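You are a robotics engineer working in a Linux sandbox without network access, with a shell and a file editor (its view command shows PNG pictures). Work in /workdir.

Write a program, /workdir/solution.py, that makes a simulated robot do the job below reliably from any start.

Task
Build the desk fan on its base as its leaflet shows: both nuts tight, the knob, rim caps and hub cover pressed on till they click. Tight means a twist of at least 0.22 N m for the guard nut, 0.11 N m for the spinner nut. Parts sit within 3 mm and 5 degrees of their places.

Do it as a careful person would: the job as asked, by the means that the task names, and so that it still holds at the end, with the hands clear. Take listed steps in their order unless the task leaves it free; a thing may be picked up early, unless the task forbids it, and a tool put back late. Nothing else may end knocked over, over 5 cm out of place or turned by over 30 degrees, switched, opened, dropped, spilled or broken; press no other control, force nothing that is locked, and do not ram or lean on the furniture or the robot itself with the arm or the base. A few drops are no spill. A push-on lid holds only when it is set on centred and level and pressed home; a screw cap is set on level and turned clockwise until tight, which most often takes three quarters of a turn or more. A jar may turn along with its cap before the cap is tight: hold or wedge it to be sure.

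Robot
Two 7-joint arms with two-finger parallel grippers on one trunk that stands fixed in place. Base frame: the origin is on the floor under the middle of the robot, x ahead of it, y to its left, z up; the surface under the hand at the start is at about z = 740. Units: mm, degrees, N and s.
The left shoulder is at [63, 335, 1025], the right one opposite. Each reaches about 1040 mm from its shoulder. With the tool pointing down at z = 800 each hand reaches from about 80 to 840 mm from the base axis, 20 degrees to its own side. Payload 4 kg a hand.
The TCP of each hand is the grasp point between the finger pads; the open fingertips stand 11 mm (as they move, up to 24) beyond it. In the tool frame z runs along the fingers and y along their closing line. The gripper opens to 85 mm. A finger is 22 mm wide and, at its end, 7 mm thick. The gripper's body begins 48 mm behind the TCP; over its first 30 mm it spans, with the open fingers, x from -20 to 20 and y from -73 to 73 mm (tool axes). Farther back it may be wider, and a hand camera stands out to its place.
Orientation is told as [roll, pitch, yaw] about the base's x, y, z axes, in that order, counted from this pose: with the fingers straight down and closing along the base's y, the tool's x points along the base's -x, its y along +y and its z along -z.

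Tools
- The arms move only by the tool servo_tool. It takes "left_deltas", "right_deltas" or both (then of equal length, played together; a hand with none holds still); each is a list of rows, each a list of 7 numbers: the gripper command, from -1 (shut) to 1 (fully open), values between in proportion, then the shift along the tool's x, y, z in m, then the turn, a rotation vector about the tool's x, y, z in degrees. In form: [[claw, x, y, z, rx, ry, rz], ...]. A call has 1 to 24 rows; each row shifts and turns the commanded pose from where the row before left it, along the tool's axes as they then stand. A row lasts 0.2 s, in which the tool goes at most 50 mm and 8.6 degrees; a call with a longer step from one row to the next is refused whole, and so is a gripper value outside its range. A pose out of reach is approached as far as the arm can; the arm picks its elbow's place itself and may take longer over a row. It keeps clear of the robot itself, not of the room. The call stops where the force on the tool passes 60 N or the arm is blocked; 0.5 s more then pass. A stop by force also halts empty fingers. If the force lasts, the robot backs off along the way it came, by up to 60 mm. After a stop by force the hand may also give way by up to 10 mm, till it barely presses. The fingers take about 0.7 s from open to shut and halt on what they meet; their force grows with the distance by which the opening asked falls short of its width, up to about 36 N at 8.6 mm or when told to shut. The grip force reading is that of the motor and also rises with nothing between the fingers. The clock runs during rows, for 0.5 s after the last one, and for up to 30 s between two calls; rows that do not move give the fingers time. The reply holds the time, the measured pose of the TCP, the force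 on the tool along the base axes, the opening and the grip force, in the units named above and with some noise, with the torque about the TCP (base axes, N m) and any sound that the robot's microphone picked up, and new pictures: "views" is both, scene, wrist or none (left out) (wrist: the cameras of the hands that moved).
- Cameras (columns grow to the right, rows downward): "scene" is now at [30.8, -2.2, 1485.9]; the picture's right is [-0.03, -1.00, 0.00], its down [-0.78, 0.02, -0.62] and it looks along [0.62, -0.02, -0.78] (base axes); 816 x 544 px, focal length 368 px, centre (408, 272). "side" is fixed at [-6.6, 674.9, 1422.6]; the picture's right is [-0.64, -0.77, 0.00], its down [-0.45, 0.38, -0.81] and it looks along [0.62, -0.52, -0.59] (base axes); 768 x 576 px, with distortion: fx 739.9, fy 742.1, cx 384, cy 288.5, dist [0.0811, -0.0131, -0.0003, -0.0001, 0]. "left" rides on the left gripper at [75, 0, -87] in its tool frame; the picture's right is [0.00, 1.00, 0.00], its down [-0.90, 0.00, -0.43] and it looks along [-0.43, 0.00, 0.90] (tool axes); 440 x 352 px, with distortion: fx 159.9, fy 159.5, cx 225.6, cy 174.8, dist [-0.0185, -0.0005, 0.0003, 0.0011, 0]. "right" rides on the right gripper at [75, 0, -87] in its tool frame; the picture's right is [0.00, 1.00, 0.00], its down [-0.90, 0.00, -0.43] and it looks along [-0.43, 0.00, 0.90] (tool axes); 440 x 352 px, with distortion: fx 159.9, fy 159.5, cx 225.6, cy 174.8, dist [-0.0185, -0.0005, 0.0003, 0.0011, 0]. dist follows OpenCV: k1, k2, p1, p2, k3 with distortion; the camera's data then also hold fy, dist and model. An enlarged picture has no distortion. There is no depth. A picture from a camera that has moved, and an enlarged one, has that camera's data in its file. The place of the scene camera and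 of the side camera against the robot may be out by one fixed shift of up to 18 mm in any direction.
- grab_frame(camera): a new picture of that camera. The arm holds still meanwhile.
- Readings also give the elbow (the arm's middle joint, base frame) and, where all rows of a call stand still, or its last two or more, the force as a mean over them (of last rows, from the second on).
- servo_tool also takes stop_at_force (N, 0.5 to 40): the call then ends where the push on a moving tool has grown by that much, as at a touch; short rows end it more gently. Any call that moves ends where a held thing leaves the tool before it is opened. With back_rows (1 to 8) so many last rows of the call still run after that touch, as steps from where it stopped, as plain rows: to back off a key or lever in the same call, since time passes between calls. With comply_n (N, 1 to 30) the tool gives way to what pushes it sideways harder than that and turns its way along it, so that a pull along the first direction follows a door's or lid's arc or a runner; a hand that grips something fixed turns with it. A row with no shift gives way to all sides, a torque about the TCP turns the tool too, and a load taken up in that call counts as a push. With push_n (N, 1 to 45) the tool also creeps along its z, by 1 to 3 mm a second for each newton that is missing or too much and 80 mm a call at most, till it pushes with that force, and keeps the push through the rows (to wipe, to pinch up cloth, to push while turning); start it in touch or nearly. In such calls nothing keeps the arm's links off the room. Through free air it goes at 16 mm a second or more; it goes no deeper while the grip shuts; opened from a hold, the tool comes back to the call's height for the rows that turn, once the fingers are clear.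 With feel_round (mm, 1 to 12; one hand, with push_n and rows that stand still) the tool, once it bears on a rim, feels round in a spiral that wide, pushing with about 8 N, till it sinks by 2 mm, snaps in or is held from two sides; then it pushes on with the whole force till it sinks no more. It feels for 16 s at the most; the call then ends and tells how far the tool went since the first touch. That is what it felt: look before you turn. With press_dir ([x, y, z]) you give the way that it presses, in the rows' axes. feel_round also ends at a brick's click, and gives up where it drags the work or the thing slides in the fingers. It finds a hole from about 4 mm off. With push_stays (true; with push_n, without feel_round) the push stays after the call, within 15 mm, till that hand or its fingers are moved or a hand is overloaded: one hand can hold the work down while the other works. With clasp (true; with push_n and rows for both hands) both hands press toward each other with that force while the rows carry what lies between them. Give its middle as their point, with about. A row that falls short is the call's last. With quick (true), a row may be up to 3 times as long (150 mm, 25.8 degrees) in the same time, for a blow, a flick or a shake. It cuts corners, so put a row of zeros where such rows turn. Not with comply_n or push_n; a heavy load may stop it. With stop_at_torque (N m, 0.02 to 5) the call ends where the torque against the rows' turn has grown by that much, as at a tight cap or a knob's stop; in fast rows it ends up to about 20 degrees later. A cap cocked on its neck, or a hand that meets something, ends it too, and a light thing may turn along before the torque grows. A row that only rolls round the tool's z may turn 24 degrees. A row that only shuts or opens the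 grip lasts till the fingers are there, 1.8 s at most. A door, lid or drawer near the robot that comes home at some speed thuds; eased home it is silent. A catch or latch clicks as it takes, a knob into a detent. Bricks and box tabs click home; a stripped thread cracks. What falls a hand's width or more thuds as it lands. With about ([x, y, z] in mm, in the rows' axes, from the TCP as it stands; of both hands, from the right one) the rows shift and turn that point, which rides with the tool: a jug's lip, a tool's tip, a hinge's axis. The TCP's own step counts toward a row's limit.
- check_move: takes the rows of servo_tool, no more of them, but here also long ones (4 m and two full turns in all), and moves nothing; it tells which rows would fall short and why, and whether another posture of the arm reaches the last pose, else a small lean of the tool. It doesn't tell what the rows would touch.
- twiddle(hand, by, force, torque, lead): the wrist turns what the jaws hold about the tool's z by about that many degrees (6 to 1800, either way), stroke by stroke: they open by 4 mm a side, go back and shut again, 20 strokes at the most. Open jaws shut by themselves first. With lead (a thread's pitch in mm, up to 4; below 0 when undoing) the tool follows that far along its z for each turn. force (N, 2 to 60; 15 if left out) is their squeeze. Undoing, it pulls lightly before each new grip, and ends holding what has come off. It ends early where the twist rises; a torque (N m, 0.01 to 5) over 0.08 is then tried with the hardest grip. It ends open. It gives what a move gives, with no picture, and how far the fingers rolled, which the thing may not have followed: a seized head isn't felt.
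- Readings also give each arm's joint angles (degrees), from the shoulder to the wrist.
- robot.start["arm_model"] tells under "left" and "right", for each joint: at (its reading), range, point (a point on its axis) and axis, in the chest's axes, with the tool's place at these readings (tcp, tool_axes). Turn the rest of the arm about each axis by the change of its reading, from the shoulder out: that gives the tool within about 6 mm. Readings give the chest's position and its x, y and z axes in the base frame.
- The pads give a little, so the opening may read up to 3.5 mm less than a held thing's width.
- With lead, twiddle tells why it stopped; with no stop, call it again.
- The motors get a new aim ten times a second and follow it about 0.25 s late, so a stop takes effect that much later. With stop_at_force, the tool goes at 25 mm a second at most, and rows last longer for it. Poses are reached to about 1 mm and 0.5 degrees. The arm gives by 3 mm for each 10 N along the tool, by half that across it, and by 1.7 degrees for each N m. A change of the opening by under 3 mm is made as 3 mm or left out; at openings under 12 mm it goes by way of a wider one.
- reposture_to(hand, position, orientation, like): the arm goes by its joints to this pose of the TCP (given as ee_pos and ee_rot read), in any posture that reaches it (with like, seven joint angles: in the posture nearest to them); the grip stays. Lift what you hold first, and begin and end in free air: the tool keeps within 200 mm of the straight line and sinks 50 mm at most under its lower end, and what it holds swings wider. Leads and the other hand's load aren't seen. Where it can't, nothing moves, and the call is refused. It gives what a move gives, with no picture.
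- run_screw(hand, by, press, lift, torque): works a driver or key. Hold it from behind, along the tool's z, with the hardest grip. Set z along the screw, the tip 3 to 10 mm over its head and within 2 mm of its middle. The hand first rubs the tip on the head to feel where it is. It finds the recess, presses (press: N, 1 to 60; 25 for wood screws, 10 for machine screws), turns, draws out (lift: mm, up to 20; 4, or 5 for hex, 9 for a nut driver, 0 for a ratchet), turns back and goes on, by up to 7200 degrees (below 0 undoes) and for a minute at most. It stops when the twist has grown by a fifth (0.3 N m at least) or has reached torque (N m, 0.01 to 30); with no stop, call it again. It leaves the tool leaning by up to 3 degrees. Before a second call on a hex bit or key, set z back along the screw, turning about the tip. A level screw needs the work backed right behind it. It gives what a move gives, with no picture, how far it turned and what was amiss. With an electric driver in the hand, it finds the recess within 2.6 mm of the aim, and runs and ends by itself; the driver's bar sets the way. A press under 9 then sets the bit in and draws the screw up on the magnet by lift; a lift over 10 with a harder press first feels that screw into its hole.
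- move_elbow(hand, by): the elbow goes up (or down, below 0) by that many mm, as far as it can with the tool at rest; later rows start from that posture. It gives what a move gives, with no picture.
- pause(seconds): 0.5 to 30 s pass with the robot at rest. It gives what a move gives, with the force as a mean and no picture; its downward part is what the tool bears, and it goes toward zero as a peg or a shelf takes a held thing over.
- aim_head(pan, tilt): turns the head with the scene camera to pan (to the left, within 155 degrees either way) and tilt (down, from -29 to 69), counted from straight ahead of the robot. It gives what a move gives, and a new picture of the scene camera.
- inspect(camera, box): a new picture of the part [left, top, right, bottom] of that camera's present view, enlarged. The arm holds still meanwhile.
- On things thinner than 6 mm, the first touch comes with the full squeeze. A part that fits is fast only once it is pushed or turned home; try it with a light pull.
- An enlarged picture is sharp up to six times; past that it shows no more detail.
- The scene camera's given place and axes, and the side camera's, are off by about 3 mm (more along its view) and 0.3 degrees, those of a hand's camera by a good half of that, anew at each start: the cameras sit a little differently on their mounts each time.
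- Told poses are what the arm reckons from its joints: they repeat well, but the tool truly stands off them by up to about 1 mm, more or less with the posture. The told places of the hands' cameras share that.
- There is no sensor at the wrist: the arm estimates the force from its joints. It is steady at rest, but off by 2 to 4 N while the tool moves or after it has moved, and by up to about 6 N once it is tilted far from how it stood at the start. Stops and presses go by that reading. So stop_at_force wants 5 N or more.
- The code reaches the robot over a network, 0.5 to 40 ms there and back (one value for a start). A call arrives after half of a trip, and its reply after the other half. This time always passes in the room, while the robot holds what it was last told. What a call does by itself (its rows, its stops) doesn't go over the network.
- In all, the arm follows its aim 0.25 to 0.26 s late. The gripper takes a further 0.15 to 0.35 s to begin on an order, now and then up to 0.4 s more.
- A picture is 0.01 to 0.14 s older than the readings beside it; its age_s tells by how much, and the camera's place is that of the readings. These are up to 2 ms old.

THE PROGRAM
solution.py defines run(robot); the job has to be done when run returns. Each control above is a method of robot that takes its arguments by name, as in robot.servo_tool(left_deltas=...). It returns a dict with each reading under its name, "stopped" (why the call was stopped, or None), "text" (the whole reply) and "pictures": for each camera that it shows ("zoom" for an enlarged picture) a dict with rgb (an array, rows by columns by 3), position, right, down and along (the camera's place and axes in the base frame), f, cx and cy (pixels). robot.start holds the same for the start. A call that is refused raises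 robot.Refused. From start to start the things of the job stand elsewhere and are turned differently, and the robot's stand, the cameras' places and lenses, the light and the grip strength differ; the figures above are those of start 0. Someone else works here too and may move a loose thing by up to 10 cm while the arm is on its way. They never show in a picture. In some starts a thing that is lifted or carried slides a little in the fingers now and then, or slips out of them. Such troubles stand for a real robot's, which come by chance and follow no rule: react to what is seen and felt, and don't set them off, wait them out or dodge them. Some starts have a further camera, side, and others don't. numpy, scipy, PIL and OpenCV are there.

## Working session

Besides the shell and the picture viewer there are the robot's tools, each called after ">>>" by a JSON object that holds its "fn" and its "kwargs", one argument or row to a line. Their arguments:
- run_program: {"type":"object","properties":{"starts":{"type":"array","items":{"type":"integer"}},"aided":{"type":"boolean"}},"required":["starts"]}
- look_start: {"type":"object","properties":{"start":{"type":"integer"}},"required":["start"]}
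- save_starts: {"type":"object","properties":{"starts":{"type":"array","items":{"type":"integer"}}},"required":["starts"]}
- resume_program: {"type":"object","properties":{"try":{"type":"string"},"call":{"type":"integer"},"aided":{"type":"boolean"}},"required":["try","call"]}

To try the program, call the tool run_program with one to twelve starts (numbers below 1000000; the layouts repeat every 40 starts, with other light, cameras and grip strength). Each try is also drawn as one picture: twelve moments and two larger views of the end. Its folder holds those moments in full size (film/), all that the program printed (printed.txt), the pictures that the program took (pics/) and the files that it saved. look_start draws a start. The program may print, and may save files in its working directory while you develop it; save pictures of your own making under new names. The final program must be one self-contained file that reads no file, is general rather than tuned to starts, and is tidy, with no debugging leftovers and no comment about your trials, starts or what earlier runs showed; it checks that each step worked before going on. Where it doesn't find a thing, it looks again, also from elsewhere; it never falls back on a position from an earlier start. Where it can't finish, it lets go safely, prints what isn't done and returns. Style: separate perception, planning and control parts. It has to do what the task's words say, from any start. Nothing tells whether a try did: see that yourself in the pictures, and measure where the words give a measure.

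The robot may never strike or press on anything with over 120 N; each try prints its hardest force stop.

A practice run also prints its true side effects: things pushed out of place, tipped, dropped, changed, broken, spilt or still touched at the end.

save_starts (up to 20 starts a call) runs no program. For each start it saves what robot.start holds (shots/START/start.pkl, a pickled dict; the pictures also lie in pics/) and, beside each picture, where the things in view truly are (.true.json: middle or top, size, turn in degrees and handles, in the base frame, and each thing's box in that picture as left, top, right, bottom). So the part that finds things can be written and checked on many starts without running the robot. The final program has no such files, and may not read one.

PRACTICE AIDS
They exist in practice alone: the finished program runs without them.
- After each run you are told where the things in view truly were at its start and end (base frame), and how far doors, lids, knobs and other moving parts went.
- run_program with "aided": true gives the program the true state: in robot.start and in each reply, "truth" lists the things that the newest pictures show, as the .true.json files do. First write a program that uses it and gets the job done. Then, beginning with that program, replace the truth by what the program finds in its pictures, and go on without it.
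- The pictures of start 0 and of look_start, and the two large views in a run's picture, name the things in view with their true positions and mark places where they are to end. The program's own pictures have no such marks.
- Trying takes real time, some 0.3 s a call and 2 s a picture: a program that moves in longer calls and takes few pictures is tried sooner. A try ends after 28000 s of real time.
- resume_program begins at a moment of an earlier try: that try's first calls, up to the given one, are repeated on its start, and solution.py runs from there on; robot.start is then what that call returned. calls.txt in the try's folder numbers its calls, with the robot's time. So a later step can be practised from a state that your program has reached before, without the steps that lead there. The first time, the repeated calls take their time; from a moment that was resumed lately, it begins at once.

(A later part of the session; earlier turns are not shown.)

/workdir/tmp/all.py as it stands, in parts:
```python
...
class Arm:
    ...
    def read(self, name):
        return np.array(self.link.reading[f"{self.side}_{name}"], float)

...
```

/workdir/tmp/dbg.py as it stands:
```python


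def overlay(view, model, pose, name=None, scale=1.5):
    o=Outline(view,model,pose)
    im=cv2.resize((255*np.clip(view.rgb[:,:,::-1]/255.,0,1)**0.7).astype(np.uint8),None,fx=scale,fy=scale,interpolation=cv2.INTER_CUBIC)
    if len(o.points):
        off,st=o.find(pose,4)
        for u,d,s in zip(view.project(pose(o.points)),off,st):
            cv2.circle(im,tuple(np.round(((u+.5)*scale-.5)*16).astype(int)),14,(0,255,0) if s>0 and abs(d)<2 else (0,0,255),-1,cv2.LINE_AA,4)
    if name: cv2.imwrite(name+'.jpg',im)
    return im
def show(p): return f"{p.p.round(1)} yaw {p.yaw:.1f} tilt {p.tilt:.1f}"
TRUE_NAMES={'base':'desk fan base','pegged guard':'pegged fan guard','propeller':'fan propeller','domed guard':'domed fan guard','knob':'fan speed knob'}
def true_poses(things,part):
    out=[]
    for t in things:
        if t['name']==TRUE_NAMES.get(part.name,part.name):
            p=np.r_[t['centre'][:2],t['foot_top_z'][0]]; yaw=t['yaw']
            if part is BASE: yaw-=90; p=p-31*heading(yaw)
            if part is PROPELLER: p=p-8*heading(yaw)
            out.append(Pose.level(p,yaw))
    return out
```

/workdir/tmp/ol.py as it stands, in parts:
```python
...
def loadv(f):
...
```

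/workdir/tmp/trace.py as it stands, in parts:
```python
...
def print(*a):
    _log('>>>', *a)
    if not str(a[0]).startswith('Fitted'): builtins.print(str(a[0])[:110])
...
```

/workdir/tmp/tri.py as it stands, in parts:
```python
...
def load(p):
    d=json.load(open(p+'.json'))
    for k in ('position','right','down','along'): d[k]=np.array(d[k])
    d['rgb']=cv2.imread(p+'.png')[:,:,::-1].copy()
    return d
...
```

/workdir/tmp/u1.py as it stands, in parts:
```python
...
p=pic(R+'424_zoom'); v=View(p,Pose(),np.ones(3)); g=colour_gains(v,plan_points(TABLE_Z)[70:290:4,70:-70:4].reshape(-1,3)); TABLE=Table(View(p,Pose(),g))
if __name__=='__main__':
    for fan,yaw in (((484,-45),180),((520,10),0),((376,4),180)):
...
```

```bash
cd /workdir; cat tmp/ol.py | head -30; ls runs/068_start97/*guard_nut*.pkl runs/068_start113/*guard_nut*.pkl | head -40; grep "guard_nut\|DROPPED\|Trouble" runs/068_start113/trace.txt | head -24 | cut -c1-200; grep "guard_nut\|DROPPED\|Trouble" runs/068_start97/trace.txt | head -6 | cut -c1-200
```

```text
"""offline loader for trace pkl files"""
import pickle,glob,sys,numpy as np,cv2
sys.path.insert(0,'/workdir/tmp')
exec(''.join(open(f).read() for f in sorted(glob.glob('/workdir/src/[a-z]_*.py')))+open('/workdir/tmp/dbg.py').read())
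np.set_printoptions(suppress=True,precision=1,linewidth=200)
PARTS={q.name+t:r for q in (BASE,*SPOTTING_ORDER) for t,r in (('',q),(' lying',q.lying),(' inverted',q.inverted)) if r}
def loadv(f):
    d=pickle.load(open(f,'rb')); pic=dict(d['picture']); pic['rgb']=cv2.imdecode(d['png'],1)
    screens=[]
    for h in d['hand']:
        h=Pose(*h)
        if 'tools' in d: k=int(np.argmin([np.linalg.norm(np.array(t)-h.p) for t in d['tools']]))
        else: k=int(h.p[1]<0)
        screens.append((hand_solids(d['widths'][k]),h)); d['side']=k; d['tool']=h
    v=View(pic,Pose(),d['gains'],screens); v.pose=Pose(*d['pose']); d['view']=v
    if 'members' in d:
        d['near']=[(PARTS[n],Pose(p,R)) for n,p,R in d['near']]
        d['model']=Model([(PARTS[n],Pose(p,R)) for n,p,R in d['members']],d['near'],[(PARTS[n],Pose(p,R)) for n,p,R in d.get('maybe',[])]); d['start']=Pose(*d['start']); d['fit']=Pose(*d['fit']); d['part']=d['model'].members[0][0]
    return d
runs/068_start113/o022_locate_loose_guard_nut.pkl
runs/068_start113/o023_locate_loose_guard_nut.pkl
runs/068_start113/o029_locate_seated_guard_nut.pkl
runs/068_start113/o030_locate_loose_guard_nut.pkl
runs/068_start113/o031_locate_loose_guard_nut.pkl
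runs/068_start113/o033_locate_held_guard_nut.pkl
runs/068_start113/o039_locate_seated_guard_nut.pkl
runs/068_start113/o040_locate_loose_guard_nut.pkl
runs/068_start113/o041_locate_loose_guard_nut.pkl
runs/068_start113/o043_locate_held_guard_nut.pkl
runs/068_start113/o048_locate_seated_guard_nut.pkl
runs/068_start113/o054_locate_seated_guard_nut.pkl
runs/068_start113/o058_locate_seated_guard_nut.pkl
runs/068_start113/o064_locate_seated_guard_nut.pkl
runs/068_start113/o068_locate_seated_guard_nut.pkl
runs/068_start113/o074_locate_seated_guard_nut.pkl
runs/068_start113/o078_locate_seated_guard_nut.pkl
runs/068_start113/o084_locate_seated_guard_nut.pkl
runs/068_start113/o088_locate_seated_guard_nut.pkl
runs/068_start113/o094_locate_seated_guard_nut.pkl
runs/068_start113/o098_locate_seated_guard_nut.pkl
runs/068_start97/o022_locate_loose_guard_nut.pkl
runs/068_start97/o023_locate_loose_guard_nut.pkl
runs/068_start97/o029_locate_seated_guard_nut.pkl
runs/068_start97/o030_locate_loose_guard_nut.pkl
runs/068_start97/o031_locate_loose_guard_nut.pkl
runs/068_start97/o033_locate_held_guard_nut.pkl
runs/068_start97/o038_locate_seated_guard_nut.pkl
runs/068_start97/o044_locate_seated_guard_nut.pkl
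runs/068_start97/o048_locate_seated_guard_nut.pkl
runs/068_start97/o054_locate_seated_guard_nut.pkl
runs/068_start97/o058_locate_seated_guard_nut.pkl
runs/068_start97/o064_locate_seated_guard_nut.pkl
runs/068_start97/o068_locate_seated_guard_nut.pkl
runs/068_start97/o074_locate_seated_guard_nut.pkl
runs/068_start97/o078_locate_seated_guard_nut.pkl
runs/068_start97/o084_locate_seated_guard_nut.pkl
runs/068_start97/o088_locate_seated_guard_nut.pkl
runs/068_start97/o094_locate_seated_guard_nut.pkl
runs/068_start97/o098_locate_seated_guard_nut.pkl
[ 171.9 #108]    o022_locate_loose_guard_nut [790.1 311.7 744. ] yaw -2.1 tilt 0.0 s 0.87 moved [ 2.1  1.7 -0. ] err [ 1.1 -0.3 -0. ] cpu 0.0
[ 176.3 #111]    o023_locate_loose_guard_nut [789.8 311.9 744. ] yaw -1.2 tilt 0.0 s 0.94 moved [-0.3  0.2 -0. ] err [ 0.8 -0.1 -0. ] cpu 0.0
[ 188.9 #116] >>> DROPPED guard nut at [743. 313. 985.]
[ 188.9 #116] >>> Trouble: the left arm was stopped: the held thing left the tool (emulated).
[ 207.3 #130]    o029_locate_seated_guard_nut [488.4 -43.2 844.8] yaw -179.9 tilt 0.0 s 0.06 moved [0.1 0.2 0.6] err [-165.6 -361.2  100.8] TRUETILT 180 cpu 0.2
[ 214.7 #134]    o030_locate_loose_guard_nut [655.  318.2 744. ] yaw -3.1 tilt 0.0 s 0.87 moved [ 1.   2.2 -0. ] err [ 1.   0.2 -0. ] TRUETILT 180 cpu 0.0
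[ 218.1 #136]    o031_locate_loose_guard_nut [655.1 318.1 744. ] yaw -2.1 tilt 0.0 s 0.94 moved [ 0.1 -0.1 -0. ] err [ 1.1  0.1 -0. ] TRUETILT 180 cpu 0.1
[ 233.1 #145]    o033_locate_held_guard_nut [486.5 -41.8 917.9] yaw 136.6 tilt 0.2 s 0.39 moved [-1.9  2.1  0. ] err [-1.5  2.2 -5.1] TRUETILT 180 cpu 0.1
[ 233.1 #145] >>> Trouble: the guard nut is not seen in the fingers.
[ 263.2 #163]    o039_locate_seated_guard_nut [488.4 -43.5 844.7] yaw -179.9 tilt 0.0 s 0.06 moved [0.1 0.2 0.5] err [  48.4 -203.5  104.7] TRUETILT 180 cpu 0.2
[ 271.4 #168]    o040_locate_loose_guard_nut [441.2 159.4 740. ] yaw 0.9 tilt 0.0 s 0.92 moved [ 1.2  1.4 -0. ] err [ 1.2 -0.6 -0. ] TRUETILT 180 cpu 0.0
[ 274.9 #170]    o041_locate_loose_guard_nut [441.  159.7 740. ] yaw 2.5 tilt 0.0 s 0.94 moved [-0.2  0.3 -0. ] err [ 1.  -0.3 -0. ] TRUETILT 180 cpu 0.0
[ 289.1 #179]    o043_locate_held_guard_nut [487.6 -42.8 918.9] yaw 136.1 tilt 0.1 s 0.79 moved [-0.5  0.7 -0. ] err [ 0.6  0.2 -0.1] TRUETILT 180 cpu 0.1
[ 325.7 #198]    o048_locate_seated_guard_nut [488.5 -44.7 844.9] yaw -179.8 tilt 0.0 s 0.87 moved [ 0.1 -0.3  0.7] err [ 1.5 -0.7  0.9] TRUETILT 180 cpu 0.1
[ 569.7 #208] >>> Trouble: the guard nut does not come tight.
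[ 598.6 #226]    o054_locate_seated_guard_nut [488.3 -43.5 843.4] yaw 179.9 tilt 0.0 s 0.88 moved [ 0.2 -0.1 -0.8] err [ 0.3  0.5 -0.6] TRUETILT 180 cpu 0.1
[ 628.6 #241]    o058_locate_seated_guard_nut [488.7 -43.2 843.4] yaw 179.8 tilt 0.0 s 0.87 moved [ 0.2  0.3 -0.8] err [ 0.7  0.8 -0.6] TRUETILT 180 cpu 0.2
[ 875.0 #253] >>> Trouble: the guard nut does not come tight.
[ 908.6 #273]    o064_locate_seated_guard_nut [489.1 -44.8 844.3] yaw 179.0 tilt 0.0 s 0.86 moved [-0.1 -0.1  0.1] err [1.1 0.2 0.3] TRUETILT 180 cpu 0.1
[ 939.3 #289]    o068_locate_seated_guard_nut [489.2 -45.  844. ] yaw 179.0 tilt 0.0 s 0.88 moved [-0.1 -0.1 -0.2] err [ 1.2 -0.   0. ] TRUETILT 180 cpu 0.1
[1180.0 #299] >>> Trouble: the guard nut does not come tight.
[1214.2 #317]    o074_locate_seated_guard_nut [489.7 -46.9 845.1] yaw 178.5 tilt 0.0 s 0.90 moved [-0.  -0.3  0.9] err [1.7 1.1 1.1] TRUETILT 180 cpu 0.1
[1243.9 #331]    o078_locate_seated_guard_nut [489.8 -47.5 844.4] yaw 178.6 tilt 0.0 s 0.87 moved [-0.3 -0.6  0.2] err [1.8 0.5 0.4] TRUETILT 180 cpu 0.1
[1488.2 #341] >>> Trouble: the guard nut does not come tight.
[ 181.7 #110]    o022_locate_loose_guard_nut [696.3 275.9 744. ] yaw -1.2 tilt 0.0 s 0.84 moved [ 0.3 -0.1 -0. ] err [ 0.3  0.9 -0. ] cpu 0.0
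[ 185.2 #112]    o023_locate_loose_guard_nut [696.3 275.8 744. ] yaw -2.8 tilt 0.0 s 0.97 moved [ 0.  -0.2 -0. ] err [ 0.3  0.8 -0. ] cpu 0.0
[ 199.8 #118] >>> DROPPED guard nut at [600. 137. 984.]
[ 199.8 #118] >>> Trouble: the left arm was stopped: the held thing left the tool (emulated).
[ 217.1 #131]    o029_locate_seated_guard_nut [ 434.1 -110.3  845.9] yaw 174.6 tilt 0.0 s 0.06 moved [-0.4 -1.1  1.7] err [-185.9 -241.3  101.9] TRUETILT 180 cpu 0.1
[ 225.3 #136]    o030_locate_loose_guard_nut [620.6 131.8 744. ] yaw 1.2 tilt 0.0 s 0.90 moved [-1.4 -0.2 -0. ] err [ 0.6  0.8 -0. ] TRUETILT 180 cpu 0.0
```

```bash
cd /workdir; python3 - <<'E'
exec(open('/workdir/tmp/ol.py').read())
import glob
from PIL import Image
fs=sorted(glob.glob('runs/068_start97/*guard_nut*.pkl'))[:8]+sorted(glob.glob('runs/068_start113/*guard_nut*.pkl'))[:8]
ims=[]
for f in fs:
    d=pickle.load(open(f,'rb'))
    print(f, type(d), list(d.keys()) if isinstance(d,dict) else len(d))
    break
E
```

```text
runs/068_start97/o022_locate_loose_guard_nut.pkl <class 'dict'> ['name', 'picture', 'pose', 'gains', 'start', 'fit', 'support', 'members', 'maybe', 'near', 'hand', 'truth', 'widths', 'tools', 'png']
```

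```bash
cd /workdir; cat > tmp/sheet.py <<'E'
exec(open('/workdir/tmp/ol.py').read())
def sheet(fs,out,n=4,size=400):
    ims=[]
    for f in fs:
        d=loadv(f); im=d['view'].picture['rgb'].copy(); h,w=im.shape[:2]; s=size/max(h,w)
        im=cv2.resize(im,(int(w*s),int(h*s)),interpolation=cv2.INTER_AREA); c=np.zeros((size,size,3),np.uint8); c[:im.shape[0],:im.shape[1]]=im
        cv2.putText(c,f.split('start')[1].replace('locate_','')[:34],(4,16),0,0.5,(255,0,0),1); ims.append(c)
    while len(ims)%n: ims.append(ims[0]*0)
    cv2.imwrite(out,np.vstack([np.hstack(ims[i:i+n]) for i in range(0,len(ims),n)])[...,::-1])
if __name__=='__main__': sheet(sys.argv[2:],sys.argv[1])
E
python3 tmp/sheet.py tmp/gn.png runs/068_start97/o0{22,23,30,31}*guard_nut.pkl runs/068_start113/o0{22,23,30,31}*guard_nut.pkl runs/068_start97/o0{33,38}*guard_nut.pkl $(ls runs/068_start135/*held_guard_nut.pkl | head -1) $(ls runs/068_start135/*seated_guard_nut.pkl | head -1)
```

```text
(no output)
```

View /workdir/tmp/gn.png

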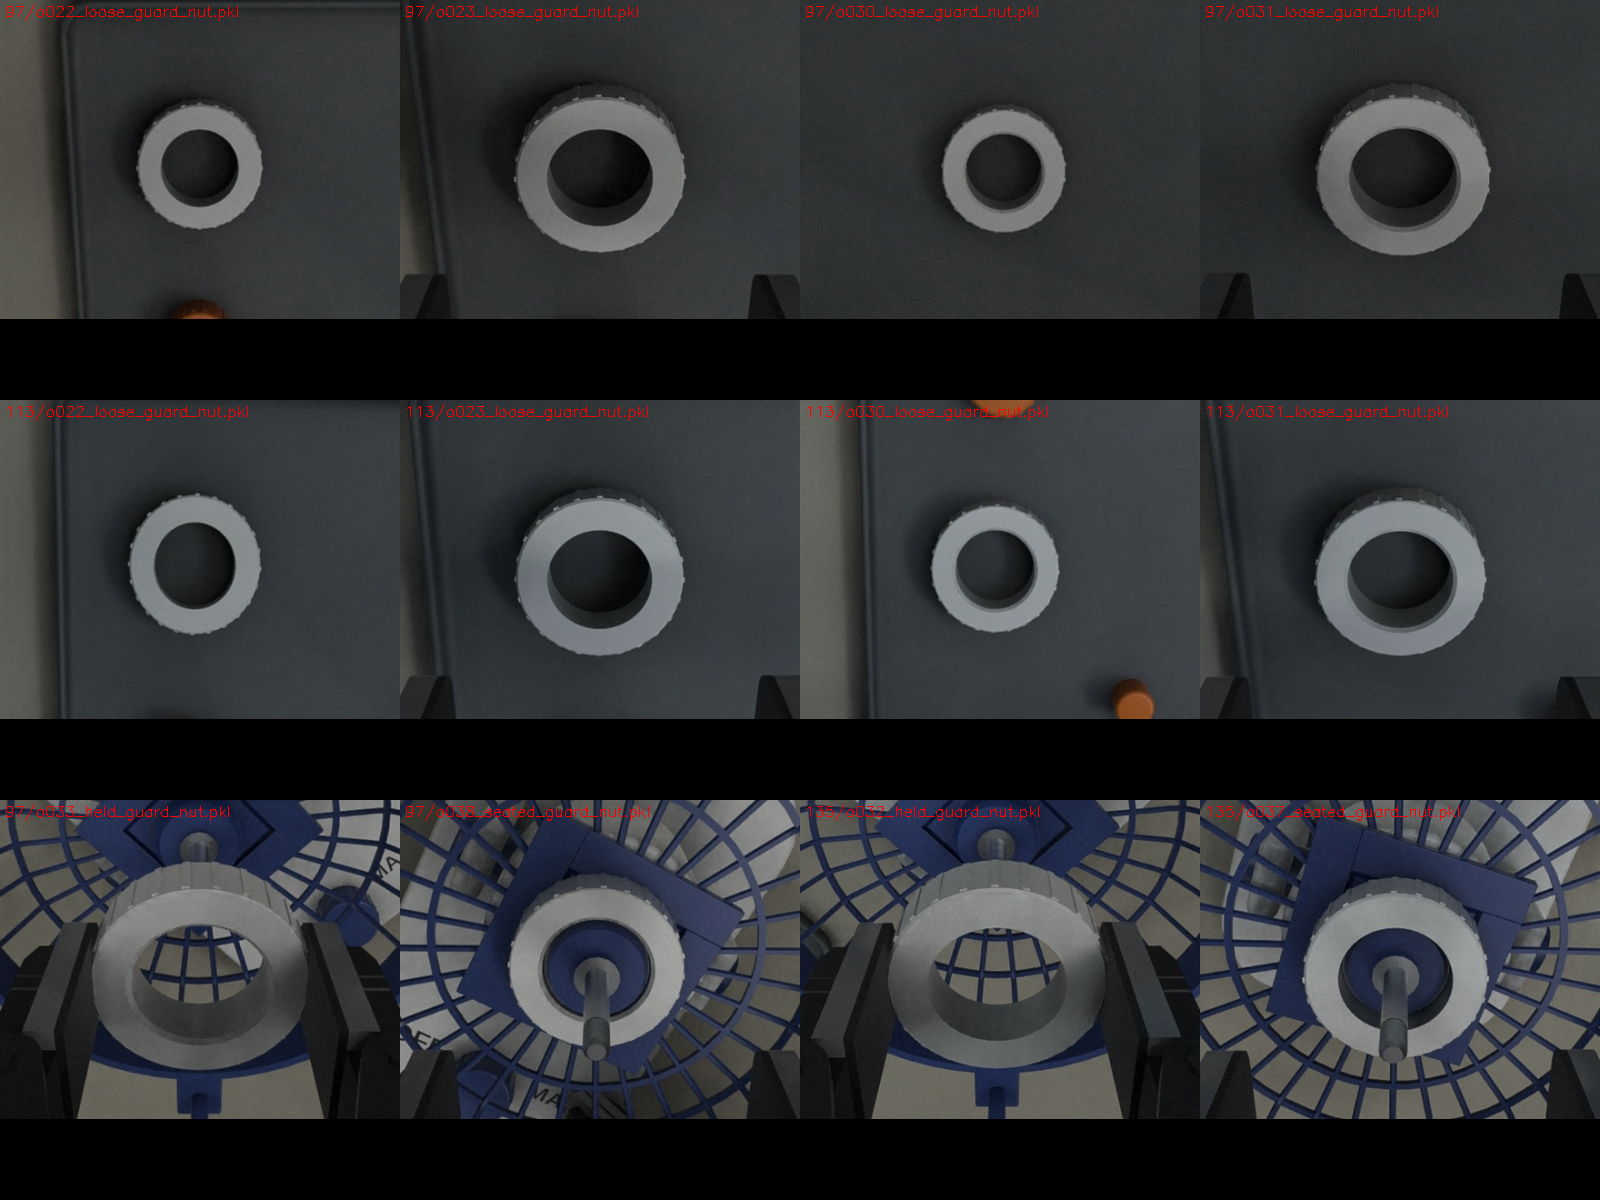

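```bash
cd /workdir; for s in 104 142; do echo == $s; awk '/DROPPED guard nut/{f=1} f{print; if(++n>45) exit}' runs/068_start$s/trace.txt | grep -v "move repeated\|STATE\|free_hands" | cut -c1-190; done; cat src/h_control.py
```

```text
== 104
[ 186.8 #116] >>> DROPPED guard nut at [413. -46. 985.]
[ 186.8 #116]    MOVE FAILED left [413.3 -46.6 985. ] [-0.4  0.5 -0.3] [ 26.  36. -37.  75.  21.  76. -21.] w 0.0
[ 186.8 #116] >>> Trouble: the left arm was stopped: the held thing left the tool (emulated).
[ 191.5 #119] survey
[ 192.5 #122]    o024_locate_base [410.4 -43.6 740. ] yaw -176.8 tilt 0.0 s 0.93 moved [-2.4  2.5  0. ] err [-2.6  1.8 -0. ] yaw 0.2 cpu 0.3
[ 192.5 #122]    loose [('domed guard', [716.0, -458.0]), ('propeller', [454.0, -224.0]), ('hub cover', [770.0, -272.0]), ('spinner nut', [676.0, 278.0]), ('rim cap', [554.0, 72.0]), ('rim c
[ 192.5 #122]    true  [('guard nut', [417.0, -40.0, 860.0], 24)]
[ 198.8 #125]    o025_locate_base [412.  -44.3 740. ] yaw -176.5 tilt 0.0 s 0.95 moved [ 1.6 -0.6  0. ] err [-1.   1.1 -0. ] yaw 0.5 cpu 0.3
[ 198.8 #125]    o026_locate_turned_base [411.9 -44.3 740. ] yaw -176.5 tilt 0.0 s 1.03 moved [-0. -0.  0.] err [-1.   1.1 -0. ] yaw 0.5 cpu 4.8
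[ 206.5 #127]    o027_locate_base [412.2 -44.5 740. ] yaw -176.5 tilt 0.0 s 0.95 moved [ 0.2 -0.2  0. ] err [-0.8  0.9 -0. ] yaw 0.5 cpu 0.2
[ 206.5 #128]    o028_locate_base [412.2 -44.3 740. ] yaw -176.5 tilt 0.0 s 0.92 moved [ 0.1  0.2 -0. ] err [-0.7  1.  -0. ] yaw 0.5 cpu 0.2
[ 206.5 #129]    o029_locate_seated_guard_nut [412.5 -44.5 850.3] yaw -176.5 tilt 0.0 s 0.30 moved [ 0.3 -0.2  6.1] err [-4.5 -4.5  6.3] TRUETILT 24 cpu 0.1
[ 206.5 #129] search 
[ 208.8 #131]    look_for None
[ 213.2 #133]    look_for None
[ 221.1 #136]    look_for None
[ 229.6 #139]    look_for None
[ 238.5 #142]    look_for None
[ 242.4 #144]    look_for None
[ 249.2 #147]    look_for None
[ 253.0 #149]    look_for None
[ 255.7 #151]    look_for None
[ 258.6 #153]    look_for None
[ 261.4 #155]    look_for None
[ 267.2 #158]    look_for None
[ 270.1 #160]    look_for None
[ 272.9 #162]    look_for None
[ 275.7 #164]    look_for None
[ 275.7 #164] >>> Trouble: no guard nut is in sight.
[ 279.4 #167] survey
[ 280.4 #170]    o030_locate_base [410.4 -43.6 740. ] yaw -176.8 tilt 0.0 s 0.93 moved [-1.9  0.7  0. ] err [-2.6  1.8 -0. ] yaw 0.2 cpu 0.2
[ 280.4 #170]    loose [('domed guard', [716.0, -458.0]), ('propeller', [454.0, -224.0]), ('hub cover', [770.0, -272.0]), ('spinner nut', [676.0, 278.0]), ('rim cap', [554.0, 72.0]), ('rim c
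[ 280.4 #170]    true  [('guard nut', [417.0, -40.0, 860.0], 24)]
[ 285.6 #173]    o031_locate_base [411.8 -44.4 740. ] yaw -176.6 tilt 0.0 s 0.95 moved [ 1.4 -0.8  0. ] err [-1.2  1.  -0. ] yaw 0.4 cpu 0.2
[ 285.6 #173]    o032_locate_turned_base [411.8 -44.4 740. ] yaw -176.6 tilt 0.0 s 1.03 moved [-0. -0.  0.] err [-1.2  1.  -0. ] yaw 0.4 cpu 4.3
[ 291.9 #175]    o033_locate_base [412.3 -44.1 740. ] yaw -176.5 tilt 0.0 s 0.96 moved [0.5 0.3 0. ] err [-0.7  1.2  0. ] yaw 0.5 cpu 0.2
[ 291.9 #176]    o034_locate_base [412.3 -44.  740. ] yaw -176.5 tilt 0.0 s 0.92 moved [-0.   0.1 -0. ] err [-0.7  1.4 -0. ] yaw 0.5 cpu 0.2
[ 291.9 #177]    o035_locate_seated_guard_nut [412.5 -44.2 850.4] yaw -176.5 tilt 0.0 s 0.30 moved [ 0.2 -0.2  6.2] err [-4.5 -4.2  6.4] TRUETILT 24 cpu 0.2
[ 291.9 #177] search 
[ 293.8 #179]    look_for None
== 142
[ 228.2 #135] >>> DROPPED guard nut at [446. -68. 986.]
[ 228.2 #135]    MOVE FAILED left [ 422.  -102.4  985. ] [24.3 34.6  0.6] [ 28.  41. -37.  66.  24.  80. -13.] w 0.0
[ 228.2 #135] >>> Trouble: the left arm was stopped: the held thing left the tool (emulated).
[ 233.0 #138] survey
[ 234.0 #141]    o030_locate_base [ 419.7 -101.6  739.9] yaw 171.8 tilt 0.0 s 0.92 moved [-2.3  0.8  0. ] err [-2.   0.7 -0.1] yaw -0.2 cpu 0.3
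[ 234.0 #141]    loose [('domed guard', [632.0, -442.0]), ('propeller', [542.0, -280.0]), ('hub cover', [702.0, -288.0]), ('spinner nut', [526.0, 288.0]), ('rim cap', [504.0, 72.0]), ('rim c
[ 234.0 #141]    true  [('guard nut', [468.0, -34.0, 762.0], 129)]
[ 238.3 #143]    o031_locate_base [ 421.4 -101.5  739.9] yaw 172.1 tilt 0.0 s 0.99 moved [ 1.7  0.1 -0. ] err [-0.3  0.8 -0.1] yaw 0.1 cpu 0.2
[ 238.3 #143]    o032_locate_turned_base [ 421.4 -101.5  739.9] yaw 172.1 tilt 0.0 s 1.07 moved [-0. -0. -0.] err [-0.3  0.8 -0.1] yaw 0.1 cpu 4.5
[ 244.8 #145]    o033_locate_base [ 421.9 -101.5  739.9] yaw 172.1 tilt 0.0 s 0.98 moved [0.5 0.  0. ] err [ 0.2  0.8 -0.1] yaw 0.1 cpu 0.2
[ 244.8 #146]    o034_locate_base [ 421.9 -101.4  739.9] yaw 172.1 tilt 0.0 s 0.92 moved [-0.   0.1 -0. ] err [ 0.2  0.9 -0.1] yaw 0.1 cpu 0.2
[ 244.8 #147]    o035_locate_seated_guard_nut [ 422.  -101.6  849.9] yaw 172.1 tilt 0.0 s 0.06 moved [ 0.1 -0.2  5.7] err [-46.  -67.6 116.9] TRUETILT 129 cpu 0.1
[ 244.8 #147] search 
[ 247.0 #149]    look_for None
[ 251.3 #151]    look_for None
[ 258.9 #154]    look_for None
[ 267.2 #157]    look_for None
[ 275.9 #160]    look_for None
[ 279.9 #162]    look_for None
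[ 286.3 #165]    look_for None
[ 289.7 #167]    look_for None
[ 292.5 #169]    look_for None
[ 295.3 #171]    look_for None
[ 298.1 #173]    look_for None
[ 304.0 #175]    right_elbow left [ 400.3  480.5 1089.6] [-34.   9. -12.  89.   2.  82.  -1.]
[ 306.3 #177]    look_for None
[ 309.1 #179]    look_for None
[ 312.0 #181]    look_for None
[ 314.7 #183]    look_for None
[ 314.7 #183] >>> Trouble: no guard nut is in sight.
[ 318.2 #186] survey
[ 319.2 #189]    o036_locate_base [ 419.7 -101.6  739.9] yaw 171.9 tilt 0.0 s 0.93 moved [-2.2 -0.2  0. ] err [-2.   0.7 -0.1] yaw -0.1 cpu 0.2
[ 319.2 #189]    loose [('domed guard', [632.0, -442.0]), ('propeller', [542.0, -280.0]), ('hub cover', [702.0, -288.0]), ('guard nut', [786.0, -222.0]), ('spinner nut', [526.0, 288.0]), ('r
[ 319.2 #189]    true  [('guard nut', [468.0, -34.0, 762.0], 129)]
[ 323.9 #191]    o037_locate_base [ 421.5 -101.5  739.9] yaw 172.1 tilt 0.0 s 0.99 moved [1.8 0.1 0. ] err [-0.2  0.8 -0.1] yaw 0.1 cpu 0.2
[ 323.9 #191]    o038_locate_turned_base [ 421.5 -101.5  739.9] yaw 172.1 tilt 0.0 s 1.07 moved [-0. -0.  0.] err [-0.2  0.8 -0.1] yaw 0.1 cpu 4.5
[ 330.4 #193]    o039_locate_base [ 421.7 -101.4  739.9] yaw 172.1 tilt 0.0 s 0.98 moved [0.2 0.1 0. ] err [ 0.   1.  -0.1] yaw 0.1 cpu 0.2
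[ 330.4 #194]    o040_locate_base [ 421.8 -101.3  739.9] yaw 172.1 tilt 0.0 s 0.92 moved [ 0.1  0.1 -0. ] err [ 0.1  1.  -0.1] yaw 0.1 cpu 0.2
[ 330.4 #195]    o041_locate_seated_guard_nut [ 421.7 -101.5  850.2] yaw 172.1 tilt 0.0 s 0.06 moved [-0.1 -0.2  6. ] err [-46.3 -67.5 117.2] TRUETILT 129 cpu 0.1
[ 330.4 #195] take right guard nut 
[ 336.8 #198]    o042_locate_loose_guard_nut [ 796.7 -225.1  740. ] yaw -0.8 tilt 0.0 s 0.42 moved [10.7 -3.1 -0. ] err [ 328.7 -191.1    7. ] TRUETILT 129 cpu 0.6
[ 336.8 #198] >>> Trouble: the guard nut is not where it was.


# ============================================================================
# Control: the robot's tools behind a small interface
# ============================================================================

ROW_SHIFT, ROW_TURN, ROW_ROLL, MAX_ROWS = 45.0, 8.0, 22.0, 24
GENTLY = 12.0                                    # mm a row, near things
STROKE_ROWS = 11
STROKE_FEED = STROKE_ROWS * ROW_ROLL / 360       # the threads have a pitch of 1 mm
TOUCH = 7.0


class Trouble(Exception):
    """A step did not go as it should."""


def row_motion(row):
    """The motion that a row asks for. The robot takes rows to 0.1 mm and 0.01 degrees."""
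    return Pose(1000 * np.array(row[1:4]), turn(row[4:]))


class Link:
    """The robot with its newest readings, and the count of the clicks that it has heard."""

    def __init__(self, robot):
        self.robot, self.reading, self.clicks = robot, dict(robot.start), 0

    def call(self, tool, **arguments):
        try:
            reply = getattr(self.robot, tool)(**arguments)
        except self.robot.Refused as refusal:
            raise Trouble(f"{tool} was refused: {refusal}") from None
        self.reading.update(reply)
        self.clicks += any(word in str(reply.get("heard")) for word in ("snap", "click"))
        return reply


class Camera:
    """One camera: takes enlarged pictures of places in the room."""

    def __init__(self, link, name):
        self.link, self.name = link, name
        self.whole = link.robot.start["pictures"][name]
        self.mount, self.gains = Pose(), np.ones(3)

    def pose(self):
        return camera_pose(self.whole)

    def screens(self):
        return []

    def view(self, picture):
        return View(picture, self.mount, self.gains, self.screens())

    def look(self, points=None):
        """A view that just holds these points, or all that the camera sees."""
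        size = np.array(self.whole["rgb"].shape[1::-1])
        low, high = np.zeros(2), size.astype(float)
        if points is not None:
            local = (self.pose() @ self.mount).inverse()(points)
            pixels = (local[:, :2] / np.maximum(local[:, 2:], 10) * self.whole["f"]
                      + [self.whole["cx"], self.whole["cy"]])
            pixels = np.clip(pixels, 0, size)
            span = size * np.clip((np.ptp(pixels, axis=0) / size).max(), 1 / 6, 1)
            low = np.clip((pixels.min(0) + pixels.max(0) - span) / 2, 0, size - span)
            high = low + span
        box = [int(round(v)) for v in (*low, *high)]
        return self.view(self.link.call("inspect", camera=self.name, box=box)["pictures"]["zoom"])


class HeadCamera(Camera):

    def aim(self, pan, tilt):
        self.whole = self.link.call("aim_head", pan=pan, tilt=tilt)["pictures"]["scene"]


class HandCamera(Camera):

    def __init__(self, link, arm):
        super().__init__(link, arm.side)
        self.arm = arm
        self.in_tool = arm.pose.inverse() @ camera_pose(self.whole)

    def pose(self):
        return self.arm.pose @ self.in_tool

    def screens(self):
        return [(hand_solids(self.arm.opening), self.arm.pose)]


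class Arm:
    """One arm: straight moves of its tool, its gripper, and its camera."""

    def __init__(self, link, side):
        self.link, self.side = link, side
        model = link.robot.start["arm_model"][side]
        self.reach = Reach(model, np.array(link.reading["chest position"]))
        self.wrist_sense = -np.sign(np.dot(model["axis"][6], model["tool_axes"][2]))
        self.claw, self.aim = 1.0, self.pose
        self.held, self.grasp = None, None
        self.camera = HandCamera(link, self)

    def read(self, name):
        return np.array(self.link.reading[f"{self.side}_{name}"], float)

    @property
    def pose(self):
        attitude = Rotation.from_euler("xyz", self.read("ee_rot"), degrees=True).as_matrix()
        return Pose(self.read("ee_pos"), attitude @ FINGERS_DOWN)

    @property
    def opening(self):
        return float(self.read("gripper_width"))

    @property
    def push(self):
        return float(self.read("wrist_force")[2])

    @property
    def wrist(self):
        """The last joint's angle, counted the way the tool's yaw is."""
        return float(self.wrist_sense * self.read("joint angles")[6])

    @property
    def lean(self):
        return 180 - self.aim.tilt

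    @property
    def swivel(self):
        """How far the elbow has swung from the top."""
        joints = self.read("joint angles")
        return abs(joints[2]) if joints[1] > 0 else 180.0

    @property
    def is_gripping(self):
        """Whether something keeps the fingers wider than they were told."""
        return self.opening > (self.claw + 1) * 42.5 + 2.0

    def holds(self, part):
        return abs(self.opening - part.width) < 2.0

    def _yaw_change(self, target):
        """The way round to the target's yaw that keeps the last joint within its range."""
        change = wrap(yaw_and_tilt(target)[0] - yaw_and_tilt(self.aim)[0])
        outward = self.reach.outward
        swing = wrap(bearing(outward(target.p)) - bearing(outward(self.aim.p)))
        if abs(change) < 10 and abs(swing) < 10:
            return change
        return min((change - 360, change, change + 360), key=lambda c: abs(self.wrist + c - swing))

    def rows_to(self, target, step=ROW_SHIFT):
        start = self.aim
        (yaw, tilt), (_, end_tilt) = yaw_and_tilt(start), yaw_and_tilt(target)
        change = self._yaw_change(target)
        count = int(np.ceil(max(np.linalg.norm(target.p - start.p) / step, 1e-3,
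                                (abs(change) + np.linalg.norm(end_tilt - tilt)) / ROW_TURN)))
        rows, before = [], start
        for share in np.arange(1, count + 1) / count:
            pose = Pose(start.p + share * (target.p - start.p),
                        turn(tilt + share * (end_tilt - tilt)) @ turn(UP * (yaw + share * change))
                        @ FINGERS_DOWN)
            change_in_tool = before.inverse() @ pose
            rows.append([self.claw, *np.round(change_in_tool.p / 1000, 4),
                         *np.round(rotvec_of(change_in_tool.R), 2)])
            before = before @ row_motion(rows[-1])
        return rows

    def play(self, rows, **options):
        """Runs rows; gives the reason for a stop, or None."""
        for first in range(0, len(rows), MAX_ROWS):
            batch = [[float(v) for v in row] for row in rows[first:first + MAX_ROWS]]
            reply = self.link.call("servo_tool", **{f"{self.side}_deltas": batch}, **options)
            if reply["stopped"]:
                self.aim = self.pose
                return reply["stopped"]
            for row in batch:
                self.aim = self.aim @ row_motion(row)
        return None

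    def still(self, count=1):
        return [[self.claw, 0, 0, 0, 0, 0, 0]] * count

    def move(self, target, step=ROW_SHIFT):
        """A move through free air that has to arrive, with whatever the hand holds.

        Each arrival also draws the aim toward the reading, so that the two do not drift apart.
        """
        for _ in range(3):
            stopped = self.play(self.rows_to(target, step) + self.still())
            if stopped:
                raise Trouble(f"the {self.side} arm was stopped: {stopped}")
            if self.held and not self.is_gripping:
                raise Trouble(f"the {self.held.name} has left the fingers")
            miss = np.r_[self.pose.p - target.p, rotvec_of(self.pose.R @ target.R.T)]
            arrived = np.linalg.norm(miss[:3]) < 1.6 and np.linalg.norm(miss[3:]) < 1.0
            self.aim = self.aim.nudged(miss * (0.4 if arrived else 0.9))
            if arrived:
                return
        if np.linalg.norm(miss[:3]) > 4 or np.linalg.norm(miss[3:]) > 2:
            raise Trouble(f"the {self.side} arm does not reach {target.p.round()}")

    def rise(self, z=TRAVEL_Z, step=ROW_SHIFT):
        if self.aim.p[2] < z - 1:
            self.move(self.reach.above(self.aim, z), step)

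    def is_over(self, target):
        return (np.linalg.norm((target.p - self.aim.p)[:2]) < 20
                and abs(self._yaw_change(target)) < 15)

    def travel(self, target):
        """Up, across over everything on the table, and down to the target."""
        if not self.is_over(target):
            self.rise()
            if self.swivel > 80 and self.lean < 2:
                self.right_elbow()
            if target.p[2] < TRAVEL_Z - 1:
                self.move(self.reach.above(target, TRAVEL_Z))
        self.move(target, GENTLY if target.p[2] < TRAVEL_Z - 1 else ROW_SHIFT)

    def right_elbow(self):
        """High up, brings the elbow back on top: swung far round, it limits the reach."""
        self.rise(REST_Z)
        like = self.reach.elbow_up(self.aim.p) + [float(self.read("joint angles")[6])]
        try:
            self.link.call("reposture_to", hand=self.side, position=self.read("ee_pos").tolist(),
                           orientation=self.read("ee_rot").tolist(), like=like)
        except Trouble:
            self.link.call("move_elbow", hand=self.side, by=200)
        self.aim = self.pose

    def park(self):
        rest = self.reach.over(np.array([400, 480 * np.sign(self.reach.shoulder[1]), 0]), REST_Z)
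        if np.linalg.norm(self.aim.p - rest.p) > 5:
            self.travel(rest)
            if self.swivel > 25:
                self.right_elbow()

    def feel(self, target, force=TOUCH, step=4.0):
        """Moves toward the target till something is touched; tells whether it was."""
        return self.play(self.rows_to(target, step), stop_at_force=force) is not None

    def lower(self, target, forces, low_enough, step=4.0):
        """Feels down to the target. Stopped above a height, it goes on with the next force."""
        for force in forces:
            touched = self.feel(target, force, step)
            if not touched or self.pose.p[2] < low_enough:
                break
        return touched

    def is_caught(self):
        """Eases off and pulls lightly: tells whether the held part is fast on something."""
        self.play(self.rows_to(self.pose.shifted(UP * 2.5), 2.5) + self.still())
        start = self.aim
        if not self.feel(start.shifted(UP * 10), 6, step=1.5):
            return False
        self.play(self.rows_to(start, 2.5))
        return True

    def pull_free(self):
        """A long, steady pull on a held part that sticks. It is let go if it does not come."""
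        start = self.aim
        for _ in range(30):
            risen = min(self.pose.p[2] - start.p[2], 10)
            self.play(self.rows_to(start.shifted(UP * (risen + 10)), 2) + self.still(15))
            if self.pose.p[2] > start.p[2] + 17:
                return
        self.play(self.rows_to(start, 2))
        self.let_go(self.held)
        raise Trouble("a part does not come off the tray")

    def _push_down(self, rows, force, **options):
        self.play(self.still(rows), push_n=force, press_dir=(-UP @ self.aim.R).tolist(), **options)
        self.aim = self.pose

    def bear_down(self, force):
        """Pushes straight down, and keeps that up while the other hand works."""
        self._push_down(8, force, push_stays=True)

    def feel_round(self):
        """With the held part on the brink of its seat, feels round till it sinks."""
        self._push_down(2, 8, feel_round=3)

    def set_opening(self, opening):
        """The opening that the fingers take with the next rows."""
        self.claw = float(np.clip(opening / 42.5 - 1, -1, 1))

    def grip(self, opening):
        self.set_opening(opening)
        self.play(self.still())

    def let_go(self, part):
        self.held = None
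        self.grip(part.width + FINGER_ROOM)

    def stroke_yaw(self):
        """The yaw from which a stroke stays in the middle of the last joint's range."""
        return yaw_and_tilt(self.aim)[0] + STROKE_ROWS * ROW_ROLL / 2 - self.wrist

    def stroke(self, width, feed):
        """A light grip turns a nut clockwise and follows it down; the open jaws turn back."""
        sinks = np.diff(np.round(np.linspace(0, feed, STROKE_ROWS + 1) / 1000, 4))
        self.set_opening(width - 3)
        rows = self.still() + [[self.claw, 0, 0, sink, 0, 0, ROW_ROLL] for sink in sinks]
        self.set_opening(width + FINGER_ROOM)
        rows += self.still() + [[self.claw, 0, 0, 0, 0, 0, -ROW_ROLL]] * STROKE_ROWS
        stopped = self.play(rows)
        if stopped:
            raise Trouble(f"the {self.side} arm was stopped: {stopped}")

    def twiddle(self, by, torque):
        """Turns a nut on with the wrist's own strokes; tells whether it came to a stop."""
        reply = self.link.call("twiddle", hand=self.side, by=by, torque=torque, lead=1.0)
        self.aim = self.pose
        self.set_opening(self.opening)
        return bool(reply["stopped"])
```

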